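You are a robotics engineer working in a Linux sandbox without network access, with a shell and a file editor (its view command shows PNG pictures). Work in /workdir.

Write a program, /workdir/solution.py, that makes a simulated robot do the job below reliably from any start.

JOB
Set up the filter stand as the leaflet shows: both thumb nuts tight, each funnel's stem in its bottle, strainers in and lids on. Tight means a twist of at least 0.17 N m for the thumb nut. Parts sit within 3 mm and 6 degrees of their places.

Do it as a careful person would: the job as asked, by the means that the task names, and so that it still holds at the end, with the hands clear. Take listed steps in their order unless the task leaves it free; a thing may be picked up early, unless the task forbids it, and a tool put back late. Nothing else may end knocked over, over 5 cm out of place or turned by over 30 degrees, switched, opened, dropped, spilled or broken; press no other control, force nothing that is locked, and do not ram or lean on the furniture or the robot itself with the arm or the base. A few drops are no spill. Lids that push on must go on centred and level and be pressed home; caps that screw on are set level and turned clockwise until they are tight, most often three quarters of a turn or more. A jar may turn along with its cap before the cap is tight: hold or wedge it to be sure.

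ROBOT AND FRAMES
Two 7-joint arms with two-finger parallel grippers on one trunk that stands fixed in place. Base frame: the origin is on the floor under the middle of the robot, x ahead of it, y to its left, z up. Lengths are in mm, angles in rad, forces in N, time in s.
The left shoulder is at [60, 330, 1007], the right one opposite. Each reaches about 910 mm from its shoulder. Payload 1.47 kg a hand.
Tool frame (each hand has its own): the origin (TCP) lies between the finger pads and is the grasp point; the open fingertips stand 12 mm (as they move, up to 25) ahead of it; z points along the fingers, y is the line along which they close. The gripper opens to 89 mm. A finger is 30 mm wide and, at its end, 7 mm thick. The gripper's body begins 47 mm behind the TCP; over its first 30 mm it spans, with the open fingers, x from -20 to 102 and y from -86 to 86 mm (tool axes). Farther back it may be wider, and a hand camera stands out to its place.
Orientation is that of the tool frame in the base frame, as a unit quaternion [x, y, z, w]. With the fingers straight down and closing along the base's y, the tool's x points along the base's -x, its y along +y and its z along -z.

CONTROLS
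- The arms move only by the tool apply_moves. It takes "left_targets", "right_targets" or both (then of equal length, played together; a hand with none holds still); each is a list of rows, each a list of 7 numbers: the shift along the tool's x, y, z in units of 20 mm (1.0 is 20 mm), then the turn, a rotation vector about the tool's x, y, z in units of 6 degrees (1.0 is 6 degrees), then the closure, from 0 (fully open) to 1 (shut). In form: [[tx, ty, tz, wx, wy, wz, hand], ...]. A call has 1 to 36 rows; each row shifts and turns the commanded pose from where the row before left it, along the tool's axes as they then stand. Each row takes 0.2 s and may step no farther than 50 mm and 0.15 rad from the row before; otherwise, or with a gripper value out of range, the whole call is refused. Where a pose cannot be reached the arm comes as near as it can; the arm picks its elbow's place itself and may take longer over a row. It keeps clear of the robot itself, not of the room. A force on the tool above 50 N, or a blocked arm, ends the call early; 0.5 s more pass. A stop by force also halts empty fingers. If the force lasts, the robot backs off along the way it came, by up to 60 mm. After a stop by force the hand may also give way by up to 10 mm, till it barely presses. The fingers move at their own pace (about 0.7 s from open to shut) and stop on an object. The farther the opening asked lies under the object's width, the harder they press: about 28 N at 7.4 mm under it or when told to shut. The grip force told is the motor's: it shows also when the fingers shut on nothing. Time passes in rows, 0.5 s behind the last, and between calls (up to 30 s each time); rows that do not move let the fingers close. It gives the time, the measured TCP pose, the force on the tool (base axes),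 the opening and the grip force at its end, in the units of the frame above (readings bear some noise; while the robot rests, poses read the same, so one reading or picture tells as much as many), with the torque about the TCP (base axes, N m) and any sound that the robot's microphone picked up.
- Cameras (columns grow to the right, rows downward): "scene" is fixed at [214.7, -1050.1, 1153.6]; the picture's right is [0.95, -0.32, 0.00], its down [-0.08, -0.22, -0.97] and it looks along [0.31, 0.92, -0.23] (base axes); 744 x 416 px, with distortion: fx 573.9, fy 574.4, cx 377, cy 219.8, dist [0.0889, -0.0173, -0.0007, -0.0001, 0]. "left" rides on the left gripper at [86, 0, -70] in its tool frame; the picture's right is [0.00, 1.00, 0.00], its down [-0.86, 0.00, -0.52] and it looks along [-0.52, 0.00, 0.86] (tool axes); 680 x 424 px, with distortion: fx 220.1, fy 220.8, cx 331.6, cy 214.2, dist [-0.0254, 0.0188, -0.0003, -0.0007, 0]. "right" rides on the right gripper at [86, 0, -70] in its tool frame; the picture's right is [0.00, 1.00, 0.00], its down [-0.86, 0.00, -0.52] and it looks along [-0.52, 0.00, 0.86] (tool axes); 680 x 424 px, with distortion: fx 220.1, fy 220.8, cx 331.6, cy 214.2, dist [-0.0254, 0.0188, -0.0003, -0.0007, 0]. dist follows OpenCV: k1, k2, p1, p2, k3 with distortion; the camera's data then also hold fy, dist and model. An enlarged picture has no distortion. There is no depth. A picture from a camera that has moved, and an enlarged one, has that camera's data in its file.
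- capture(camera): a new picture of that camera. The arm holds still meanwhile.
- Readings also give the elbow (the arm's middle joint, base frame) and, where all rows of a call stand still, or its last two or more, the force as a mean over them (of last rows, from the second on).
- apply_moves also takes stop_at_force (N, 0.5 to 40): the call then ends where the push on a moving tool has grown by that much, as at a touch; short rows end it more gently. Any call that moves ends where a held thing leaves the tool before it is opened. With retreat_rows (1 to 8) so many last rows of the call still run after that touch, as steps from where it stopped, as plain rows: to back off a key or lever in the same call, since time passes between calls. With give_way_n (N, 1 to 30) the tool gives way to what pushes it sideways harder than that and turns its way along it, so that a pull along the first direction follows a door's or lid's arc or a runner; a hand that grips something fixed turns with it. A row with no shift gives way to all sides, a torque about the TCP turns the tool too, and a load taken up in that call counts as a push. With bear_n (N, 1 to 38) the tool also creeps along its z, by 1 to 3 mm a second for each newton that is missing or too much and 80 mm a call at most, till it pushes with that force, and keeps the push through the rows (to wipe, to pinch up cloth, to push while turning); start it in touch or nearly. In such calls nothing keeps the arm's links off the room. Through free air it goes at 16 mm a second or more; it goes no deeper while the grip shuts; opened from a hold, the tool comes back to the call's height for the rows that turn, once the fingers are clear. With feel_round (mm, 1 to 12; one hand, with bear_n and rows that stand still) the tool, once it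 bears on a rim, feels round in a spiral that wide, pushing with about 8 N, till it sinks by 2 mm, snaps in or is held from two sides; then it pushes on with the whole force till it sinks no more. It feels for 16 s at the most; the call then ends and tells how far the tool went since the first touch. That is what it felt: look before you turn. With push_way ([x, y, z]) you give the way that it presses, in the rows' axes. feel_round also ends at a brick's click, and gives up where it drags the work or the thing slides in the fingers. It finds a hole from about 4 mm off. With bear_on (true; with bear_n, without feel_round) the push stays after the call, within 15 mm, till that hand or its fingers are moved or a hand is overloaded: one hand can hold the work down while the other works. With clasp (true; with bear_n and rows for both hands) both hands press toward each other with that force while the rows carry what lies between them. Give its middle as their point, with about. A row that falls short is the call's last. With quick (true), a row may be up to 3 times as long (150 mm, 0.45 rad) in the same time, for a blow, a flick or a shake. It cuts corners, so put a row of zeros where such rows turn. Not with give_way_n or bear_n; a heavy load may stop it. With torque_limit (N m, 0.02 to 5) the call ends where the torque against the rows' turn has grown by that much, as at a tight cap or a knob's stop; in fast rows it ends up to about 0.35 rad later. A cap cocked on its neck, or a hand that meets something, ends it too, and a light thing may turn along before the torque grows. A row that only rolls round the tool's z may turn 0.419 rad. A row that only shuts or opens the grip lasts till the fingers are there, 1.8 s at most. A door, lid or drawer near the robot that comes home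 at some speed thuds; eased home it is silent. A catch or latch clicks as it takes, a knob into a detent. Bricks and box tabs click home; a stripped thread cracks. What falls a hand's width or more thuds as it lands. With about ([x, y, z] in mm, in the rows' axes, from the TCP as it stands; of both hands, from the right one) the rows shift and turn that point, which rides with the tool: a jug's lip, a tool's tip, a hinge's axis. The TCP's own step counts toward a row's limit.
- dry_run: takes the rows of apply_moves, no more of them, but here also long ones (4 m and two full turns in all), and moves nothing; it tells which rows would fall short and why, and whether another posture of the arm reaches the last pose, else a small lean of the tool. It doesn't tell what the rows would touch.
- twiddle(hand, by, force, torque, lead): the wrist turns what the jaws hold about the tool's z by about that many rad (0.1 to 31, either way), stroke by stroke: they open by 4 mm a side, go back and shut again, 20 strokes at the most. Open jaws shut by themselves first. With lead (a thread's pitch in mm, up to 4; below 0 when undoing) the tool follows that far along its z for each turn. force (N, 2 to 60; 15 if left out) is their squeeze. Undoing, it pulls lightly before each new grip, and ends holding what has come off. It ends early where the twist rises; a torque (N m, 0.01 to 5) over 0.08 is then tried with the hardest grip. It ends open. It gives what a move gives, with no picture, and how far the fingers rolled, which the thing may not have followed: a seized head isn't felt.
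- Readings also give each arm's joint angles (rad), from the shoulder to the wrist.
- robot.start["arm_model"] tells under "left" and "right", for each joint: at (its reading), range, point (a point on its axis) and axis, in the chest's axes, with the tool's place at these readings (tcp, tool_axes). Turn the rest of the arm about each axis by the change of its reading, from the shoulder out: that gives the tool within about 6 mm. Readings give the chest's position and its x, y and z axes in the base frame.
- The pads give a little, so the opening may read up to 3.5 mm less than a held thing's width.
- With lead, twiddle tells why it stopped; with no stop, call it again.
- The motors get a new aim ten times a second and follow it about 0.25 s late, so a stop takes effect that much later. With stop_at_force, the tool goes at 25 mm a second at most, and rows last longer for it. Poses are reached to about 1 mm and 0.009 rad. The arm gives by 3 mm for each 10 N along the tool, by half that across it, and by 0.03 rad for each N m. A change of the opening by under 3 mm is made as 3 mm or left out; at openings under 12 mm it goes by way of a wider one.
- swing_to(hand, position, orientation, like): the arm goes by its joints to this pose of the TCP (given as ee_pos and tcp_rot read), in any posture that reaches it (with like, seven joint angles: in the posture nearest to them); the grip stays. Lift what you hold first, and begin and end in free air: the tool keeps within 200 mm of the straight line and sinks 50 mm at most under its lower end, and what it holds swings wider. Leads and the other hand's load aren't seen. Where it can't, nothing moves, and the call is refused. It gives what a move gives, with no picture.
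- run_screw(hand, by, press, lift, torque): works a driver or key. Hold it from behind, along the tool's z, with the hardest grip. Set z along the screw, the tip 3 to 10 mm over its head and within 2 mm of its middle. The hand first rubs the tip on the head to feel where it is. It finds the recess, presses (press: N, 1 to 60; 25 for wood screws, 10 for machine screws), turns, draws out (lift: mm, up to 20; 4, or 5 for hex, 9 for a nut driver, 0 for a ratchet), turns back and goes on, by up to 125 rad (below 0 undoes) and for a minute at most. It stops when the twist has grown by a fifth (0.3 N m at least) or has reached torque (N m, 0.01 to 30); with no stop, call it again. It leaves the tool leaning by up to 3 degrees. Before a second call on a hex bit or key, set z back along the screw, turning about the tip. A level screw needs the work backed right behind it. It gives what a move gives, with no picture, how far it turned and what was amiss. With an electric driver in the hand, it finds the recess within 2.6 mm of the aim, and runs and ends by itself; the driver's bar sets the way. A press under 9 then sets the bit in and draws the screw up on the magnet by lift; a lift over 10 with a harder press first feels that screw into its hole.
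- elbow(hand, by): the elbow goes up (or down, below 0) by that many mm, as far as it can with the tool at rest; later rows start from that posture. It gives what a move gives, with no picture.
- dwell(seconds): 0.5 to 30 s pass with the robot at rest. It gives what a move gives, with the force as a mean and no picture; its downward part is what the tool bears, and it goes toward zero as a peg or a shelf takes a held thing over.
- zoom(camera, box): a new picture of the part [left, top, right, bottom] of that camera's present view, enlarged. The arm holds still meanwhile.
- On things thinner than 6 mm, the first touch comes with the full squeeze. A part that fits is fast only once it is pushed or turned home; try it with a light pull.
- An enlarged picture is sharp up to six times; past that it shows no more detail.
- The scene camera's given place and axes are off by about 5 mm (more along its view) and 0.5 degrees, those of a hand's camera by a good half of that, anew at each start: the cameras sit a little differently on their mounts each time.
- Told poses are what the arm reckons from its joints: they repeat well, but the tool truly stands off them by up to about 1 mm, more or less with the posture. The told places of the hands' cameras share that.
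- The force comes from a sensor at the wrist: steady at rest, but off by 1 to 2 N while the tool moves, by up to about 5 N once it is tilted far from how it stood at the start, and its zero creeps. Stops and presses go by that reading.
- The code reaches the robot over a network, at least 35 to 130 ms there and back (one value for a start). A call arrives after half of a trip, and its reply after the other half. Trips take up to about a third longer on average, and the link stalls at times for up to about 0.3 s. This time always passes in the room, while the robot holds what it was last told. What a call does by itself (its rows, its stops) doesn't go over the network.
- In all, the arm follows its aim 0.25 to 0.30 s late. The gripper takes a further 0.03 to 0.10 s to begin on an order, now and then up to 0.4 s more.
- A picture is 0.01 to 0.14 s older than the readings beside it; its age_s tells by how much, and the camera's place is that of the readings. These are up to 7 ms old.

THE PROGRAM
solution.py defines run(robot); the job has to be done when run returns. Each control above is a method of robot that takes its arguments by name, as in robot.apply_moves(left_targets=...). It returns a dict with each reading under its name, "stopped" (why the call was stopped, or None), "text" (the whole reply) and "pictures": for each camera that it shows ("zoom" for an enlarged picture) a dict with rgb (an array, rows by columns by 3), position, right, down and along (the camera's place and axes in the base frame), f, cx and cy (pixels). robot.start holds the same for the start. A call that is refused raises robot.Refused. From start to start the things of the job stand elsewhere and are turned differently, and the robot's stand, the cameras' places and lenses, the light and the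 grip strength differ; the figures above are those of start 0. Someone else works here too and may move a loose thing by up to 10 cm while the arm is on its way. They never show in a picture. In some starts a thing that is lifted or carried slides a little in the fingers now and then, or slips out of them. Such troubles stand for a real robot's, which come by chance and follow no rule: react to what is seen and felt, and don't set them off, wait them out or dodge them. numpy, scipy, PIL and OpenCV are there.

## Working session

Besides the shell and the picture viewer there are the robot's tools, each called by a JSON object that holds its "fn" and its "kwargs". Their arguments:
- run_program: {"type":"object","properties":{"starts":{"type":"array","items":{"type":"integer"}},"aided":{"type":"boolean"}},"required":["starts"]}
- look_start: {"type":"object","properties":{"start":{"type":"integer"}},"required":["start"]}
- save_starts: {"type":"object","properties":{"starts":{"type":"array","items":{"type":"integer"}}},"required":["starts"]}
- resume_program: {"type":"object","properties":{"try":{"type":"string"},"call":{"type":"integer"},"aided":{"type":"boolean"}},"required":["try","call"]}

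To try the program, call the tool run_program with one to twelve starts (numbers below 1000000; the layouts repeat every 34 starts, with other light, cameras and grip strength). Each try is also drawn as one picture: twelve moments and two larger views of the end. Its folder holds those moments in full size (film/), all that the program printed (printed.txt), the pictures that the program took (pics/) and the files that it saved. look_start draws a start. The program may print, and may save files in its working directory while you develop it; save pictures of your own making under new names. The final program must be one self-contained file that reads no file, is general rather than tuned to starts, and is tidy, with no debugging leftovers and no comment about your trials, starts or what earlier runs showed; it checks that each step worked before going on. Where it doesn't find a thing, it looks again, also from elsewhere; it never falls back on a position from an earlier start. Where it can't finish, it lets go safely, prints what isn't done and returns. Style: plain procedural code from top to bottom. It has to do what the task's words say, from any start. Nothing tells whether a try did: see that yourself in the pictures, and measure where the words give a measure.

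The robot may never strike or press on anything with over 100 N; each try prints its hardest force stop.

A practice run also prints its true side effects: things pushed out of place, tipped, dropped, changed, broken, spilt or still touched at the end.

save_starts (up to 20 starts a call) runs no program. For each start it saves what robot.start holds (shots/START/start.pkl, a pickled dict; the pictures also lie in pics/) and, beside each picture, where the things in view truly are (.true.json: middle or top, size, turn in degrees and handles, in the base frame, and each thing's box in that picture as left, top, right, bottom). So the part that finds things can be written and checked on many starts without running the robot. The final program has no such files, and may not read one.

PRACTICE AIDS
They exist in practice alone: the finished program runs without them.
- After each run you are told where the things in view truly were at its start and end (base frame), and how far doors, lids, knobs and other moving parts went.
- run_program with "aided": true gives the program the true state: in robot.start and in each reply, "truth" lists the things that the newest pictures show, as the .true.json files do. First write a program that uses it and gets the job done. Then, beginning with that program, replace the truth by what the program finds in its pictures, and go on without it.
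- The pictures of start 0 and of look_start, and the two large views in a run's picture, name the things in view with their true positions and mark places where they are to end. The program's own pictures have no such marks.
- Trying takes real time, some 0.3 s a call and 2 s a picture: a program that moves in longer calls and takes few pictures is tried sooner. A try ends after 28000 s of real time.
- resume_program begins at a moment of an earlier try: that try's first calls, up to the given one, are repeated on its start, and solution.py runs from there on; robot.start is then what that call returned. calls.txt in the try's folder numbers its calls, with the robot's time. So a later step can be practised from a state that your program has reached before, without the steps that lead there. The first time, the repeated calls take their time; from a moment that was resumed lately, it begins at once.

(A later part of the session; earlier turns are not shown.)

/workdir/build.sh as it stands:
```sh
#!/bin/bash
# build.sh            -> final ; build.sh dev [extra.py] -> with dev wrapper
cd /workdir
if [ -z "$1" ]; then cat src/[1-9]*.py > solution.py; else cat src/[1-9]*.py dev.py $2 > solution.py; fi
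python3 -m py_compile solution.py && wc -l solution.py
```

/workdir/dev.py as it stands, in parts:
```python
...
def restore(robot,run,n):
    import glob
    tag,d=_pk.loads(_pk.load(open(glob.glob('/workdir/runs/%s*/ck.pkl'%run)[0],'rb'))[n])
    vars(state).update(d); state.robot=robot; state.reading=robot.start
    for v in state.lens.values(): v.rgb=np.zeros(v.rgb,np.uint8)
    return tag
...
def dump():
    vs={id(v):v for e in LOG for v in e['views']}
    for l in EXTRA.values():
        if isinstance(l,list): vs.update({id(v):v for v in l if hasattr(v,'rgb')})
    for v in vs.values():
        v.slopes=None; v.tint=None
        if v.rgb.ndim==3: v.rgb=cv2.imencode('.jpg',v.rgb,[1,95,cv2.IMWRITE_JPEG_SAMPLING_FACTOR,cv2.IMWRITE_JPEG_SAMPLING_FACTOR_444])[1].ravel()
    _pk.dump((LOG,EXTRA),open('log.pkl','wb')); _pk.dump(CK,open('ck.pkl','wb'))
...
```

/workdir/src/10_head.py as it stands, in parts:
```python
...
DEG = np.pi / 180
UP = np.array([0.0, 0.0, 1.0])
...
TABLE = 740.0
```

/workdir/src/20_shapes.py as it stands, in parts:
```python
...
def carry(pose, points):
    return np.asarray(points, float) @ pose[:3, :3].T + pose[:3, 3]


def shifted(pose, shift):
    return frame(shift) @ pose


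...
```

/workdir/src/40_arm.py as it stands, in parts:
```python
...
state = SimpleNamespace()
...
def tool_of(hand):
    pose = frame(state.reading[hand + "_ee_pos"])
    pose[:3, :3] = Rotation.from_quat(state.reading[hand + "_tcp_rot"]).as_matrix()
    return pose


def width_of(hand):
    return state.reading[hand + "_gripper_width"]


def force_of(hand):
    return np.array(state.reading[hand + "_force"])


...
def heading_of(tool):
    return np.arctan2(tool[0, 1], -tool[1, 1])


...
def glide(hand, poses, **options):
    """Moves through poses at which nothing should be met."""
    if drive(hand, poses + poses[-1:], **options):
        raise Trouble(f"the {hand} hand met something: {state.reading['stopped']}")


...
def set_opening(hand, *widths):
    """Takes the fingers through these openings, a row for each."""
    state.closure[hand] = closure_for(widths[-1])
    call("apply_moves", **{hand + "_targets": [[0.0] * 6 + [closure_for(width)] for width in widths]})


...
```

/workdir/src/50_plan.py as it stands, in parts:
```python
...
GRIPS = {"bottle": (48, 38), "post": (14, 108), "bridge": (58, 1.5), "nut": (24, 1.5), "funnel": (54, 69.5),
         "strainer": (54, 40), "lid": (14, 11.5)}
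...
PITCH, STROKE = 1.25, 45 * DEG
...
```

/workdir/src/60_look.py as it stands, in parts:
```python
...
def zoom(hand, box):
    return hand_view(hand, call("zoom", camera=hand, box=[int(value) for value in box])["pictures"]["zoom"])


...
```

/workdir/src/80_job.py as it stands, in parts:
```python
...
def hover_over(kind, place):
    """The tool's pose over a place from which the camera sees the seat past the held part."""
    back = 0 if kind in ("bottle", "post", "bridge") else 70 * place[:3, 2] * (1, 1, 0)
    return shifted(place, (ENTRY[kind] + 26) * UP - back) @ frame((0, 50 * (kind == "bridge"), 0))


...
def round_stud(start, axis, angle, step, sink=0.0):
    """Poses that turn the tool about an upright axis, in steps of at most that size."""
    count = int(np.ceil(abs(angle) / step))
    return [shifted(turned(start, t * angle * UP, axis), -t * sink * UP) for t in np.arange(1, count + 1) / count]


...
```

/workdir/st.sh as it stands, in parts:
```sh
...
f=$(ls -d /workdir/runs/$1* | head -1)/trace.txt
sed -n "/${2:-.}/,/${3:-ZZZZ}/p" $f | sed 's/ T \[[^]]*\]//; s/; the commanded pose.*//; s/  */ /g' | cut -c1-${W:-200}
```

```bash
cd /workdir && sed -n '/===== nut/,/#295/p' runs/015_start1/trace.txt | sed 's/; the commanded pose.*//; s/  */ /g; s/Ey.*J \[[^]]*\]//' | cut -c1-200 | grep -v "set_opening" | head -130
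```

```text
===== nut -1 @154
 grip right tilt 32 along 0 head 59 65 0.4s
 #155 217s travel r 15 [647.4, -173.7, 832.8] F [-0.2, 0.0, -0.6] T [0.05, -0.05, -0.01] w 39.6 0.0  
 fit0 @156 seen_loose nut [ 652.46 -168.66 766. ] r[ -0. -0. -91.07] d [ 0.4 -1.3 0. ] s 0.62 n 172
 #157 218s take r 2 [648.0, -175.8, 814.0] F [-0.2, -0.1, -0.4] T [0.03, -0.05, -0.01] w 39.6 0.0  
 #158 220s take r 5 [648.8, -174.5, 796.5] F [0.0, 0.0, -0.6] T [0.04, -0.02, 0.0] w 39.6 0.1  
 fit1 @159 seen_loose nut [ 652.4 -168.87 766. ] r[ -0. -0. -91.07] d [-0.1 -0.2 0. ] s 0.55 n 171
 #161 223s take r 3 [648.7, -174.6, 814.5] F [-0.1, 0.0, -0.7] T [0.03, -0.03, -0.02] w 24.9 25.5  
 #162 225s travel r 9 [743.3, -115.0, 972.3] F [-0.3, 0.0, -0.6] T [0.04, -0.06, -0.03] w 24.9 25.7  
 fit2 @163 look_in_hand nut [ 745. -108.07 941.4 ] r[ -0.41 -0.39 -84.56] d [-1.2 0.8 -0.2] s 0.65 n 171
 fit3 @163 look_in_hand nut [ 744.99 -108.08 941.39] r[ -0.48 -0.39 -84.64] d [-1.2 0.8 -0.2] s 0.65 n 171
 inhand [ 0.2 -1.39 0.36] [ 0.16 -0.53 -0. ]
 fit4 @164 look_at_seat post [762.74 -75.81 746. ] r[ 0. 0. 168.52] d [ 0.1 -1. 0. ] s 0.62 n 48
 fit5 @164 look_at_seat post [762.74 -75.81 746. ] r[ 0. 0. 168.52] d [ 0.1 -1. 0. ] s 0.62 n 48
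 #165 227s insert r 3 [760.9, -82.0, 966.3] F [-0.2, 0.3, -0.6] T [0.0, -0.04, -0.02] w 24.9 25.9  
 #166 228s settle r 2 [760.9, -82.9, 951.1] F [-0.1, 0.0, -0.7] T [0.04, -0.03, -0.02] w 24.9 25.5  
 #167 230s insert r 7 [760.9, -83.3, 942.7] F [-0.6, 0.0, 2.1] T [0.04, 0.03, -0.02] w 24.9 25.7  
 depth [-0.16 -0.28 7.36]
== screw @167
 #168 233s screw_by_strokes r 13 [756.3, -80.2, 942.5] F [0.3, -1.5, -0.1] T [-0.24, -0.12, -0.05] w 24.9 26.2  ['stopped in row 8 (right hand): the torque grew by the amount asked
 #170 236s screw_by_strokes r 8 [760.7, -82.8, 942.7] F [-0.2, 0.1, -0.6] T [0.03, -0.05, -0.01] w 34.1 0.1  
 #172 242s screw_by_strokes r 13 [754.4, -75.2, 942.4] F [-0.2, 0.2, 0.6] T [-0.15, -0.07, -0.05] w 24.0 6.5  ['stopped in row 11 (right hand): the torque grew by the amount asked
 #174 246s screw_by_strokes r 11 [762.6, -85.7, 942.2] F [-0.2, 0.1, -0.5] T [0.01, -0.06, -0.03] w 34.1 0.2  
 #176 248s screw_by_strokes r 2 [761.4, -85.0, 942.1] F [-0.8, 0.2, -0.4] T [0.06, 0.06, 0.01] w 24.9 27.6  
 #177 249s screw_by_strokes r 2 [761.5, -85.3, 942.1] F [-0.5, 0.0, -0.4] T [0.04, 0.01, 0.01] w 24.9 27.6  
 #178 250s screw_by_strokes r 2 [761.3, -85.3, 942.1] F [-0.4, 0.3, -0.5] T [0.01, -0.01, 0.01] w 24.9 27.5  
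 #179 251s screw_by_strokes r 2 [761.0, -85.3, 942.1] F [-0.3, 0.1, -0.5] T [0.03, -0.01, 0.02] w 24.9 27.7  
 #180 252s screw_by_strokes r 2 [761.0, -84.9, 942.1] F [-0.4, 0.3, -0.6] T [0.07, -0.02, 0.01] w 24.9 27.4  
 #181 254s screw_by_strokes r 2 [760.4, -84.8, 942.1] F [-1.0, 0.5, -0.4] T [0.08, 0.08, 0.01] w 24.9 27.5  
 #182 254s screw_by_strokes r 2 [760.3, -84.9, 942.1] F [-0.9, 0.6, -0.4] T [0.1, 0.11, 0.03] w 24.9 27.3  
 #183 256s screw_by_strokes r 2 [760.8, -84.5, 942.1] F [-0.4, 0.2, -0.4] T [0.03, -0.01, 0.01] w 24.9 27.3  
 #184 256s screw_by_strokes r 2 [760.4, -84.3, 942.1] F [-0.6, 0.3, -0.4] T [0.07, 0.01, 0.02] w 24.9 27.8  
 #185 258s screw_by_strokes r 2 [760.2, -84.3, 942.1] F [-0.6, 0.1, -0.5] T [0.05, -0.03, 0.02] w 24.9 28.0  
 #186 259s screw_by_strokes r 2 [759.9, -84.0, 942.2] F [-0.5, 0.3, -0.6] T [0.05, -0.01, 0.01] w 24.9 28.1  
 #187 260s screw_by_strokes r 2 [759.5, -83.5, 941.8] F [-1.0, 0.3, -0.3] T [0.1, 0.09, 0.03] w 24.9 27.0  
 #188 261s screw_by_strokes r 2 [760.0, -84.0, 941.9] F [-0.8, 0.4, -0.4] T [0.06, 0.04, 0.03] w 24.9 27.2  
 #189 262s screw_by_strokes r 2 [759.9, -83.6, 941.8] F [-1.0, 0.4, -0.5] T [0.07, 0.05, 0.03] w 24.9 27.1  
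 #190 263s screw_by_strokes r 2 [759.9, -83.7, 941.8] F [-1.0, 0.3, -0.1] T [0.1, 0.13, 0.04] w 24.9 27.3  
 #191 264s screw_by_strokes r 2 [759.3, -83.2, 941.8] F [-0.3, 0.3, -0.5] T [0.04, 0.01, 0.03] w 24.9 27.4  
 #192 265s screw_by_strokes r 2 [759.2, -83.0, 941.8] F [-0.7, 0.4, -0.4] T [0.08, 0.1, 0.04] w 24.9 27.3  
 #193 266s screw_by_strokes r 2 [759.3, -83.1, 941.8] F [-0.9, 0.4, 0.0] T [0.09, 0.08, 0.04] w 24.9 27.3  
 #194 267s screw_by_strokes r 2 [758.9, -82.9, 942.2] F [-0.6, 0.3, -0.4] T [0.04, 0.1, 0.03] w 24.9 27.7  
 #195 268s screw_by_strokes r 2 [759.1, -82.6, 942.2] F [-0.7, 0.4, -0.5] T [0.08, 0.09, 0.03] w 24.9 27.8  
 #196 269s screw_by_strokes r 2 [759.2, -82.6, 942.2] F [-1.0, 0.5, -0.3] T [0.06, 0.08, 0.03] w 24.9 28.1  
 #197 270s screw_by_strokes r 2 [758.6, -81.9, 942.0] F [-0.2, 0.2, -0.5] T [0.03, 0.01, 0.01] w 24.9 27.7  
 #198 271s screw_by_strokes r 2 [758.6, -81.9, 942.0] F [-0.1, 0.2, -0.4] T [0.01, 0.0, 0.01] w 24.9 27.4  
 #199 272s screw_by_strokes r 2 [758.7, -81.7, 942.0] F [-0.5, 0.6, -0.2] T [0.09, 0.1, 0.03] w 24.9 27.6  
 #200 273s screw_by_strokes r 2 [758.8, -81.6, 942.0] F [-0.9, 0.5, 0.0] T [0.09, 0.09, 0.03] w 24.9 27.7  
 #201 274s screw_by_strokes r 2 [758.5, -81.1, 942.1] F [-0.2, 0.2, -0.2] T [0.03, 0.03, 0.02] w 24.9 27.9  
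 #202 275s screw_by_strokes r 2 [758.4, -81.0, 942.1] F [0.0, 0.1, -0.3] T [0.0, 0.02, 0.02] w 24.9 27.5  
 #203 276s screw_by_strokes r 2 [758.3, -80.7, 942.1] F [-0.2, 0.9, -0.2] T [0.13, 0.06, 0.03] w 24.9 27.8  
 #204 277s screw_by_strokes r 2 [758.0, -80.5, 941.6] F [-0.7, 0.8, -0.3] T [0.11, 0.11, 0.05] w 24.9 27.7  
 #205 278s screw_by_strokes r 2 [758.5, -80.2, 941.7] F [-0.7, 0.9, -0.3] T [0.13, 0.09, 0.01] w 24.9 27.4  
 #206 279s screw_by_strokes r 2 [758.2, -80.2, 941.6] F [-0.6, 0.9, -0.4] T [0.14, 0.1, 0.03] w 24.9 27.4  
 #207 280s screw_by_strokes r 2 [758.4, -80.2, 941.7] F [0.0, 0.7, -0.2] T [0.07, 0.03, 0.03] w 24.9 27.9  
 #208 281s screw_by_strokes r 2 [757.9, -79.4, 941.8] F [-0.4, 0.7, -0.1] T [0.08, 0.1, 0.02] w 24.9 27.5  
 #209 282s screw_by_strokes r 2 [758.1, -80.2, 942.1] F [0.0, 0.9, -0.1] T [0.12, 0.08, 0.03] w 24.9 27.5  
 #210 283s screw_by_strokes r 2 [757.8, -79.9, 942.1] F [-0.1, 1.0, -0.4] T [0.15, 0.04, 0.02] w 24.9 28.2  
 #211 284s screw_by_strokes r 2 [757.5, -79.4, 942.0] F [-0.5, 0.7, -0.3] T [0.11, 0.08, 0.03] w 24.9 27.7  
 #212 285s screw_by_strokes r 2 [757.9, -79.6, 942.1] F [-0.2, 0.5, -0.2] T [0.07, 0.04, 0.01] w 24.9 27.8  
 #213 286s screw_by_strokes r 2 [757.7, -79.1, 942.1] F [-0.3, 0.9, -0.2] T [0.14, 0.04, 0.02] w 24.9 27.7  
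 #214 287s screw_by_strokes r 2 [757.6, -78.9, 942.0] F [-0.4, 0.8, -0.3] T [0.11, 0.06, 0.03] w 24.9 27.5  
 #215 288s screw_by_strokes r 2 [758.1, -79.0, 942.1] F [-0.1, 0.5, -0.2] T [0.06, 0.06, 0.02] w 24.9 27.3  
 #216 289s screw_by_strokes r 2 [757.9, -78.5, 942.0] F [-0.3, 0.8, -0.2] T [0.11, 0.08, 0.02] w 24.9 26.8  
 #217 290s screw_by_strokes r 2 [757.8, -78.6, 942.1] F [0.3, 0.8, -0.2] T [0.08, 0.0, 0.01] w 24.9 27.4  
 #218 291s screw_by_strokes r 2 [758.8, -78.3, 941.9] F [-0.2, 0.5, 0.1] T [0.11, 0.05, 0.03] w 24.9 28.3  
 #219 292s screw_by_strokes r 2 [758.4, -77.7, 942.2] F [-0.1, 0.2, -0.4] T [0.0, 0.0, 0.03] w 24.9 27.0  
 #220 293s screw_by_strokes r 2 [758.4, -77.5, 942.1] F [-0.2, 0.6, -0.1] T [0.08, 0.09, 0.02] w 24.9 27.6  
 #221 294s screw_by_strokes r 2 [758.3, -77.2, 942.1] F [0.1, 0.2, 0.0] T [0.0, 0.05, 0.02] w 24.9 27.7  
 #222 295s screw_by_strokes r 2 [758.3, -77.2, 942.2] F [-0.1, 0.4, -0.2] T [0.01, 0.04, 0.0] w 24.9 27.8  
 #223 296s screw_by_strokes r 2 [758.3, -77.0, 942.1] F [0.0, 0.2, -0.3] T [-0.01, 0.03, 0.01] w 24.9 27.9  
 #224 297s screw_by_strokes r 2 [758.3, -76.2, 942.0] F [0.3, 0.8, -0.2] T [0.09, -0.01, 0.01] w 24.9 27.9  
 #225 298s screw_by_strokes r 2 [758.3, -76.2, 942.0] F [-0.1, 0.5, -0.1] T [0.07, 0.1, 0.02] w 24.9 27.5  
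 #226 300s screw_by_strokes r 2 [758.5, -76.3, 942.0] F [0.0, 0.1, 0.2] T [0.01, 0.05, 0.0] w 24.9 28.0  
 #227 300s screw_by_strokes r 2 [758.8, -76.1, 942.0] F [0.2, 0.9, 0.0] T [0.13, 0.06, 0.01] w 24.9 27.9  
 #228 302s screw_by_strokes r 2 [758.8, -76.3, 942.1] F [0.1, 0.3, 0.1] T [0.01, 0.07, 0.0] w 24.9 27.5  
 #229 302s screw_by_strokes r 2 [759.0, -75.8, 942.1] F [0.2, 0.4, 0.0] T [0.03, 0.04, 0.01] w 24.9 28.1  
 #230 304s screw_by_strokes r 2 [759.2, -75.5, 942.0] F [0.3, 0.2, 0.1] T [-0.02, 0.07, -0.01] w 24.9 27.8  
 #231 305s screw_by_strokes r 2 [759.2, -75.3, 942.0] F [0.1, 0.3, -0.1] T [-0.04, 0.03, -0.02] w 24.9 27.6  
 #232 306s screw_by_strokes r 2 [759.2, -75.2, 942.0] F [0.1, 0.2, 0.0] T [-0.02, 0.04, 0.01] w 24.9 27.5  
 #233 307s screw_by_strokes r 2 [759.2, -75.1, 942.1] F [0.2, 0.2, 0.1] T [-0.01, 0.07, 0.0] w 24.9 27.8  
 #234 308s screw_by_strokes r 2 [759.9, -75.4, 942.1] F [-0.2, 0.3, 0.3] T [0.0, 0.12, 0.0] w 24.9 28.2  
 #235 309s screw_by_strokes r 2 [759.6, -75.1, 942.0] F [0.3, 0.4, 0.0] T [-0.02, 0.07, -0.02] w 24.9 27.4  
 #236 310s let_go r 2 [759.6, -75.0, 942.0] F [0.3, 0.3, 0.0] T [-0.02, 0.07, -0.02] w 24.9 28.0  
 #238 312s let_go r 3 [759.3, -74.7, 959.9] F [0.5, 0.2, 0.0] T [-0.03, 0.07, -0.06] w 33.7 0.1  
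 #239 313s sits_well r 2 [759.5, -75.0, 979.9] F [0.3, 0.3, 0.2] T [-0.04, 0.06, -0.04] w 33.7 0.1  
 fit6 @240 sits_well nut [762.71 -73.65 904.5 ] r[ 0. 0. -84.28] d [0.1 2.4 0. ] s 0.38 n 168
 fit7 @240 sits_well nut [763.11 -74.12 911.12] r[ 0.53 0.41 -84.27] d [0.5 2. 6.6] s 0.64 n 169
!! The nut does not sit well.
 grip right tilt 32 along 0 head 36 65 0.3s
 #241 317s travel r 11 [757.7, -78.5, 978.2] F [0.1, 0.0, -0.4] T [0.01, 0.0, 0.0] w 39.6 0.1  
 fit8 @242 seen_loose nut [762.49 -75.45 911.12] r[ 0.53 0.41 -84.27] d [-0.6 -1.3 0. ] s 0.65 n 164
 #243 318s take r 2 [756.9, -80.4, 959.1] F [0.2, -0.1, -0.3] T [0.01, 0.02, 0.01] w 39.6 0.0  
 #244 320s take r 5 [756.7, -80.7, 941.6] F [0.2, -0.1, -0.4] T [0.03, 0.0, 0.02] w 39.6 0.1  
 fit9 @245 seen_loose nut [762.63 -75.34 911.12] r[ 0.53 0.41 -84.27] d [0.1 0.1 0. ] s 0.60 n 162
 #246 321s settle r 2 [756.8, -80.6, 941.9] F [0.1, -0.2, -0.4] T [0.04, 0.01, 0.01] w 39.6 0.0  
 #247 322s settle r 2 [757.3, -79.9, 941.6] F [0.0, -0.1, -0.3] T [0.01, -0.01, 0.0] w 39.6 0.2  
 #249 325s take r 4 [756.9, -79.7, 964.4] F [0.0, 0.0, -1.9] T [0.0, 0.01, 0.0] w 24.9 25.9  
 #250 327s travel r 5 [743.3, -115.9, 972.8] F [-0.1, 0.0, -1.9] T [0.01, -0.01, -0.02] w 24.9 26.4  
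 fit10 @251 look_in_hand nut [ 745.62 -108.99 942.48] r[ -0.17 -0.54 -55.23] d [-0.7 0.7 0.2] s 0.53 n 171
 fit11 @251 look_in_hand nut [ 745.65 -109.04 942.43] r[ -0.29 -0.81 -55.03] d [-0.7 0.6 0.1] s 0.54 n 171
 inhand [ 0.51 -1.04 0.09] [-0.36 -0.43 -0. ]
 fit12 @252 look_at_seat post [761.48 -81.22 746. ] r[ 0. 0. 168.52] d [-1.3 -5.4 0. ] s 0.43 n 50
 fit13 @252 look_at_seat post [760.67 -81.04 746. ] r[ 0. 0. 168.52] d [-2.1 -5.2 0. ] s 0.38 n 51
 #253 328s insert r 3 [759.4, -87.9, 965.9] F [-0.1, -0.1, -2.1] T [0.03, -0.01, 0.01] w 24.9 25.5  
 #254 329s settle r 2 [760.5, -88.0, 959.3] F [-0.4, 0.2, 7.8] T [0.07, 0.06, 0.01] w 24.9 26.2  
 #255 330s settle r 2 [761.1, -87.1, 959.2] F [-0.6, 0.5, 15.1] T [0.18, -0.02, 0.0] w 24.9 26.6  
 #256 331s settle r 2 [760.4, -88.0, 957.2] F [-0.1, 0.6, 21.0] T [0.19, -0.11, 0.03] w 24.9 26.4  
 #257 333s insert r 10 [761.1, -89.2, 952.8] F [-0.5, 0.1, -1.0] T [0.01, -0.07, -0.02] w 24.9 26.0  ["stopped in row 7 (right hand): the force on the tool changed by as much as was asked
 #258 334s insert r 2 [761.1, -89.4, 952.7] F [-0.5, 0.0, 1.3] T [0.02, -0.01, -0.01] w 24.9 25.4  
 #259 336s travel r 4 [743.5, -122.1, 971.5] F [-0.1, -0.1, -2.3] T [0.0, -0.09, 0.0] w 24.9 25.9  
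 fit14 @260 look_in_hand nut [ 745.55 -114.84 947.73] r[ -0.33 0.69 -54.9 ] d [-0. 0.1 6.5] s 0.52 n 171
 fit15 @260 look_in_hand nut [ 745.53 -114.71 948.28] r[ -0.38 1.19 -55.25] d [-0. 0.2 7. ] s 0.54 n 171
 inhand [ 3.64 0.09 -5.39] [ 0.62 -0.39 -0. ]
 fit16 @261 look_at_seat post [761.26 -84.44 746. ] r[ 0. 0. 168.52] d [-0.2 -3.2 0. ] s 0.37 n 46
 fit17 @261 look_at_seat post [761.25 -84.44 746. ] r[ 0. 0. 168.52] d [-0.2 -3.2 0. ] s 0.36 n 46
 #262 337s insert r 3 [759.2, -91.3, 959.1] F [0.0, 0.0, -1.8] T [0.03, -0.01, 0.0] w 24.9 25.4  
 #263 338s settle r 2 [759.6, -91.4, 952.5] F [-1.5, 0.2, 7.6] T [0.11, 0.15, 0.0] w 24.9 25.5  
 #264 339s settle r 2 [759.8, -90.9, 952.5] F [-1.6, 0.3, 16.1] T [0.21, 0.28, 0.01] w 24.9 25.7  
 #265 340s settle r 2 [760.2, -91.4, 952.2] F [-1.9, 0.5, 23.3] T [0.32, 0.32, 0.02] w 24.9 25.0  
 #266 342s insert r 11 [760.6, -91.5, 952.3] F [-0.2, 0.0, -0.3] T [0.1, 0.16, 0.0] w 24.9 25.7  ["stopped in row 6 (right hand): the force on the tool changed by as much as was asked
 #267 343s insert r 2 [761.2, -91.6, 952.4] F [-1.6, -0.4, 8.0] T [0.09, 0.37, 0.01] w 24.9 25.5  
 #268 344s settle r 2 [761.0, -90.5, 952.6] F [-1.0, -0.5, 16.0] T [0.14, 0.34, 0.02] w 24.9 25.6  
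 #269 345s settle r 2 [760.8, -90.7, 952.6] F [-0.1, 0.0, 22.8] T [0.3, 0.08, 0.02] w 24.9 25.5  
 #270 346s settle r 2 [761.0, -89.9, 952.4] F [-0.6, 0.4, 31.3] T [0.38, 0.19, 0.02] w 24.9 26.1  
 #271 348s insert r 11 [760.7, -90.4, 952.6] F [-0.3, -0.3, 0.9] T [0.06, 0.2, 0.0] w 24.9 25.8  ["stopped in row 5 (right hand): the force on the tool changed by as much as was asked
 #272 349s insert r 2 [761.4, -90.0, 952.6] F [-1.4, -0.5, 8.7] T [0.05, 0.41, 0.01] w 24.9 25.3  
 #273 350s settle r 2 [761.0, -91.3, 952.5] F [-0.9, 0.8, 15.8] T [0.34, 0.33, 0.02] w 24.9 25.1  
 #274 351s settle r 2 [760.0, -92.1, 952.2] F [-0.2, 0.8, 23.6] T [0.45, 0.24, 0.03] w 24.9 25.5  
 #275 352s settle r 2 [759.2, -92.5, 952.5] F [-0.6, 1.1, 30.9] T [0.48, 0.18, 0.01] w 24.9 25.7  
```

```bash
cd /workdir
cat > x1.py <<'EOF'

def run(robot):
    try:
        tag=restore(robot,'015',167); hand='right'
        nut=state.held[hand]; state.held[hand]=None
        width, start = GRIPS['nut'][0], tool_of(hand)
        axis, sink = carry(start @ nut.in_hand, (0, 0, 0)), PITCH * STROKE / np.pi
        lowest = start[2, 3] - (axis[2] - TABLE - 164.5) + 1
        tz=lambda: state.reading[hand+'_torque'][2]
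        def nz():
            r=robot.zoom(camera='scene',box=[330,150,560,330]); return [(t['centre'],t['yaw']) for t in r['truth'] if t['name']=='thumb nut' and t['centre'][2]>850]
        n=0
        for count in range(34):
            set_opening(hand, width-1.5, width-1.5); g=state.reading[hand+'_gripper_force']
            glide(hand, round_stud(start, axis, -2 * STROKE, 0.14, sink)); a=tz(); f=force_of(hand); g2=state.reading[hand+'_gripper_force']
            set_opening(hand, width + 9, width + 9); b=tz()
            start = shifted(start, -min(sink, start[2, 3] - lowest) * UP)
            glide(hand, round_stud(start, axis, -2*STROKE, 0.14)[::-1]+[start])
            _print(count,'grip',g,g2,'Tz',a,b,'F',f,'z',round(start[2,3],1),nz() if count%4==0 or count>20 else '')
            n+= a-b>0.1
            if n>=1: break
        set_opening(hand, width + 3, *[width - 9] * 3); b=tz()
        for i in range(45):
            glide(hand, round_stud(start, axis, -0.03*(i+1), 1)[-1:]); _print(i,tz(),state.reading[hand+'_torque'],width_of(hand),round(heading_of(tool_of(hand))/DEG,1), [l for l in state.reading['text'].split('\n') if 'sound' in l or 'heard' in l],end=' | ')
            if tz()-b>0.45: break
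        set_opening(hand, width + 9, width + 9); _print(tz(),nz())
    finally: dump()
EOF
./build.sh dev x1.py
```

```text
1443 solution.py
```

{"fn": "resume_program", "kwargs": {"try": "015_start1", "call": 167, "aided": true}}

```text
start 1: the program ran to its end; ended at 606 s after 203 calls; force stops 0; side effects: none; picture: runs/016_start1/film.png
truly, at the start (base frame, mm): filter stand base middle [679.0, -57.0, 752.0], turned 168.0 degrees; funnel bridge middle [497.0, -161.0, 751.0], turned -91.0 degrees; square post middle [702.0, -169.0, 831.0], turned -91.0 degrees; catch bottle middle [488.0, -319.0, 786.0], turned -25.0 degrees; plastic funnel middle [605.0, 73.0, 781.0], turned 176.0 degrees; cone strainer middle [635.0, 427.0, 765.0], turned -166.0 degrees; strainer lid middle [546.0, 393.0, 754.0], turned 101.0 degrees; square post middle [701.0, -229.0, 831.0], turned -91.0 degrees; catch bottle middle [781.0, -276.0, 786.0], turned -78.0 degrees; plastic funnel middle [472.0, 248.0, 781.0], turned -26.0 degrees; cone strainer middle [736.0, 91.0, 765.0], turned -172.0 degrees; strainer lid middle [465.0, 139.0, 754.0], turned -90.0 degrees; thumb nut middle [655.0, -168.0, 772.0], turned -91.0 degrees; thumb nut middle [654.0, -228.0, 772.0], turned -91.0 degrees; bridge rest middle [500.0, 0.0, 745.0], turned -90.0 degrees; funnel rack middle [660.0, 250.0, 779.0], turned -90.0 degrees
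truly, at the end (base frame, mm): filter stand base middle [678.0, -57.0, 752.0], turned 168.0 degrees; funnel bridge middle [678.0, -56.0, 899.0], turned 168.0 degrees; square post middle [764.0, -75.0, 831.0], turned 168.0 degrees; catch bottle middle [644.0, -50.0, 804.0], turned -7.0 degrees; plastic funnel middle [605.0, 73.0, 781.0], turned 176.0 degrees; cone strainer middle [635.0, 427.0, 765.0], turned -166.0 degrees; strainer lid middle [546.0, 393.0, 754.0], turned 101.0 degrees; square post middle [592.0, -40.0, 831.0], turned -102.0 degrees; catch bottle middle [714.0, -64.0, 804.0], turned -74.0 degrees; plastic funnel middle [472.0, 248.0, 781.0], turned -26.0 degrees; cone strainer middle [736.0, 91.0, 765.0], turned -172.0 degrees; strainer lid middle [465.0, 139.0, 754.0], turned -90.0 degrees; thumb nut middle [764.0, -75.0, 911.0], turned -104.0 degrees; thumb nut middle [653.0, -227.0, 772.0], turned -90.0 degrees; post block middle [679.0, -198.0, 756.0], turned -90.0 degrees; filter stand leaflet middle [948.0, 51.0, 873.0], turned -82.0 degrees
0, -75.0, 911.0], -90.0)]
28 grip 5.9 6.8 Tz 0.09 0.01 F [-0.1  0.1 -0.2] z 936.3 [([765.0, -75.0, 911.0], -91.0)]
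29 grip 5.1 7.0 Tz 0.07 0.02 F [-0.5 -0.1  0.2] z 936.3 [([765.0, -75.0, 911.0], -91.0)]
30 grip 5.9 5.7 Tz 0.05 0.01 F [-0.2  0.4 -0.1] z 936.3 [([765.0, -75.0, 911.0], -91.0)]
31 grip 5.5 6.3 Tz 0.08 0.02 F [0.6 0.2 0.2] z 936.3 [([765.0, -75.0, 911.0], -91.0)]
32 grip 5.4 5.8 Tz 0.08 0.0 F [-0.6  0.3  0. ] z 936.3 [([765.0, -75.0, 911.0], -91.0)]
33 grip 5.6 6.8 Tz 0.07 0.02 F [-0.2  0.1 -0.1] z 936.3 [([765.0, -75.0, 911.0], -92.0)]
0 0.06 [0.14, -0.03, 0.06] 24.9 63.9 [] | 1 0.18 [0.12, -0.05, 0.18] 24.9 61.9 [] | 2 0.18 [0.13, -0.09, 0.18] 24.9 60.2 [] | 3 0.26 [0.12, -0.06, 0.26] 24.9 58.8 [] | 4 0.25 [0.1, -0.09, 0.25] 24.9 56.8 [] | 5 0.24 [-0.02, -0.22, 0.24] 24.9 54.9 [] | 6 0.23 [0.11, -0.05, 0.23] 24.9 53.3 [] | 7 0.21 [0.08, -0.13, 0.21] 24.9 51.5 [] | 8 0.2 [0.08, -0.15, 0.2] 24.9 49.6 [] | 9 0.19 [0.11, -0.1, 0.19] 24.9 48.3 [] | 10 0.18 [0.1, -0.06, 0.18] 24.9 46.1 [] | 11 0.18 [0.11, -0.05, 0.18] 24.9 44.9 [] | 12 0.14 [0.05, -0.09, 0.14] 24.9 42.7 [] | 13 0.14 [0.06, -0.06, 0.14] 24.9 41.0 [] | 14 0.11 [0.12, -0.03, 0.11] 24.4 39.4 [] | 15 0.1 [0.1, -0.04, 0.1] 24.4 37.7 [] | 16 0.17 [0.09, -0.06, 0.17] 24.4 35.9 [] | 17 0.22 [0.08, -0.03, 0.22] 24.0 34.7 [] | 18 0.27 [0.05, -0.07, 0.27] 24.4 32.7 [] | 19 0.28 [0.05, -0.07, 0.28] 24.4 31.1 [] | 20 0.28 [-0.05, -0.14, 0.28] 24.4 29.3 [] | 21 0.31 [0.06, -0.11, 0.31] 24.4 27.8 [] | 22 0.33 [0.0, -0.07, 0.33] 24.4 25.7 [] | 23 0.36 [0.0, -0.07, 0.36] 24.9 24.1 [] | 24 0.33 [0.01, -0.07, 0.33] 24.9 22.4 [] | 25 0.26 [0.04, -0.12, 0.26] 24.9 20.2 [] | 26 0.29 [-0.04, -0.05, 0.29] 24.9 18.8 [] | 27 0.29 [0.03, -0.02, 0.29] 24.9 17.2 [] | 28 0.22 [0.02, -0.01, 0.22] 24.9 15.2 [] | 29 0.25 [0.05, 0.0, 0.25] 24.9 14.1 [] | 30 0.23 [0.03, -0.01, 0.23] 24.9 11.9 [] | 31 0.22 [0.07, 0.02, 0.22] 24.9 10.2 [] | 32 0.17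 [0.15, 0.0, 0.17] 24.9 8.5 [] | 33 0.18 [0.1, 0.04, 0.18] 24.9 6.5 [] | 34 0.16 [0.13, 0.0, 0.16] 24.9 5.2 [] | 35 0.12 [0.14, 0.01, 0.12] 24.4 3.2 [] | 36 0.14 [0.15, -0.03, 0.14] 24.4 1.7 [] | 37 0.16 [0.04, -0.04, 0.16] 24.4 0.0 [] | 38 0.26 [0.06, -0.03, 0.26] 24.0 -1.7 [] | 39 0.26 [0.04, -0.04, 0.26] 24.4 -3.3 [] | 40 0.36 [0.02, -0.05, 0.36] 24.4 -5.0 [] | 41 0.37 [0.01, -0.05, 0.37] 24.4 -6.6 [] | 42 0.34 [-0.02, -0.03, 0.34] 24.9 -8.8 [] | 43 0.34 [0.03, -0.03, 0.34] 24.9 -10.4 [] | 44 0.29 [0.01, -0.04, 0.29] 24.9 -12.0 [] | 0.02 [([764.0, -75.0, 911.0], -104.0)]
```

```bash
cd /workdir && head -29 runs/016_start1/printed.txt | cut -c1-150; grep -n "twiddle\|screw_down" runs/012_start39/trace.txt | cut -c1-330
```

```text
0 grip 6.8 6.8 Tz 0.01 -0.01 F [ 0.4  0.4 -0.2] z 942.6 [([765.0, -75.0, 919.0], -172.0)]
1 grip 5.3 5.4 Tz -0.01 -0.02 F [0.4 0.2 2.5] z 942.3 
2 grip 5.6 4.9 Tz -0.03 -0.03 F [0.5 0.2 0. ] z 942.0 
3 grip 5.2 4.4 Tz -0.02 -0.02 F [0.4 0.2 2.8] z 941.6 
4 grip 5.5 5.3 Tz -0.01 -0.01 F [0.6 0.3 0.3] z 941.3 [([765.0, -75.0, 917.0], -159.0)]
5 grip 5.2 5.7 Tz 0.0 -0.03 F [ 0.6 -0.1  2.5] z 941.0 
6 grip 6.2 6.0 Tz 0.0 -0.01 F [ 0.4  0.1 -0.2] z 940.7 
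7 grip 6.0 5.2 Tz -0.02 -0.02 F [ 0.5 -0.3  0. ] z 940.4 
8 grip 5.1 5.4 Tz -0.01 -0.03 F [ 0.6 -0.2 -0.1] z 940.1 [([765.0, -75.0, 916.0], -158.0)]
9 grip 5.4 5.4 Tz -0.02 -0.02 F [ 0.5  0.2 -0.1] z 939.8 
10 grip 5.8 5.5 Tz -0.02 -0.01 F [0.6 0.1 2.3] z 939.5 
11 grip 6.1 5.6 Tz 0.0 -0.02 F [0.3 0.2 0. ] z 939.2 
12 grip 5.6 5.9 Tz -0.02 -0.03 F [0.8 0.4 0.1] z 938.8 [([765.0, -75.0, 915.0], -158.0)]
13 grip 6.1 4.9 Tz -0.01 -0.02 F [0.8 0.2 2.3] z 938.5 
14 grip 5.4 5.5 Tz 0.02 -0.02 F [ 0.4 -0.2  2.3] z 938.2 
15 grip 6.1 5.8 Tz -0.02 -0.01 F [0.6 0.2 0. ] z 937.9 
16 grip 5.3 5.8 Tz -0.01 -0.02 F [0.7 0.4 0.7] z 937.6 [([764.0, -75.0, 914.0], -159.0)]
17 grip 5.4 5.9 Tz -0.01 -0.02 F [0.5 0.4 0. ] z 937.3 
18 grip 5.6 5.8 Tz 0.0 -0.02 F [ 0.8  0.1 -0.1] z 937.0 
19 grip 5.7 5.3 Tz -0.01 -0.02 F [ 0.4 -0.3  2.3] z 936.6 
20 grip 5.5 5.2 Tz -0.01 0.01 F [ 0.6 -0.2  0. ] z 936.3 [([764.0, -75.0, 912.0], -158.0)]
21 grip 5.6 5.6 Tz 0.01 -0.01 F [ 0.7 -0.1  2.5] z 936.3 [([764.0, -75.0, 912.0], 112.0)]
22 grip 6.1 5.9 Tz -0.02 -0.01 F [0.5 0.  0. ] z 936.3 [([765.0, -75.0, 912.0], 22.0)]
23 grip 5.6 6.0 Tz 0.05 0.0 F [ 2.4 -1.   0.1] z 936.3 [([765.0, -75.0, 912.0], -66.0)]
24 grip 5.9 6.9 Tz 0.07 0.0 F [-0.3  0.5  0. ] z 936.3 [([765.0, -75.0, 911.0], -86.0)]
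25 grip 5.4 7.4 Tz 0.07 0.02 F [0.4 0.  0.2] z 936.3 [([765.0, -75.0, 911.0], -88.0)]
26 grip 5.5 7.2 Tz 0.07 0.0 F [ 0.7 -0.1  0. ] z 936.3 [([765.0, -75.0, 911.0], -89.0)]
27 grip 5.8 7.0 Tz 0.07 0.01 F [0.6 0.1 0.2] z 936.3 [([765.0, -75.0, 911.0], -90.0)]
28 grip 5.9 6.8 Tz 0.09 0.01 F [-0.1  0.1 -0.2] z 936.3 [([765.0, -75.0, 911.0], -91.0)]
210:   #177 306s screw_down r 0 [585.9, -120.2, 936.1] F [-0.2, -0.4, -0.1] T [0.06, -0.03, -0.01] w 38.1 0.0 Ey -249 J [ 0.7  0.4 -0.4  1.7  0.1  1.1  3.1] ['fingers rolled: 18.85', 'strokes: 7']
211:   #178 364s screw_down r 0 [585.6, -118.8, 933.8] F [-0.4, -0.7, 0.1] T [0.11, -0.04, -0.01] w 38.1 0.0 Ey -258 J [ 0.6  0.3 -0.2  1.7  0.1  1.1  2.8] ['fingers rolled: 15.359', 'strokes: 6']
212:   #179 398s screw_down r 0 [583.7, -120.5, 932.9] F [-0.6, -0.4, -0.1] T [0.07, -0.07, 0.0] w 37.6 0.1 Ey -287 J [ 0.2  0.3  0.2  1.7 -0.1  1.1 -0.2] ['fingers rolled: 4.084', 'strokes: 4', 'stopped: the twist at the wrist rose to the torque asked for']
237:   #199 485s screw_down r 0 [553.1, 52.1, 935.8] F [-0.7, -0.7, -0.4] T [0.1, -0.1, -0.01] w 38.1 0.1 Ey -191 J [ 0.8  0.6 -0.2  1.4  0.1  1.2  2.8] ['fingers rolled: 18.675', 'strokes: 7']
238:   #200 544s screw_down r 0 [552.0, 51.7, 932.8] F [-0.4, -0.9, -0.3] T [0.13, -0.06, -0.01] w 38.1 0.0 Ey -192 J [ 0.8  0.6 -0.2  1.4  0.2  1.2  2.8] ['fingers rolled: 15.708', 'strokes: 6']
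239:   #201 577s screw_down r 0 [553.0, 51.3, 932.4] F [-0.3, -0.5, -0.1] T [0.09, -0.04, -0.01] w 37.6 0.1 Ey -234 J [ 0.4  0.6  0.3  1.4 -0.2  1.2 -0.5] ['fingers rolled: 3.613', 'strokes: 4', 'stopped: the twist at the wrist rose to the torque asked for']
```

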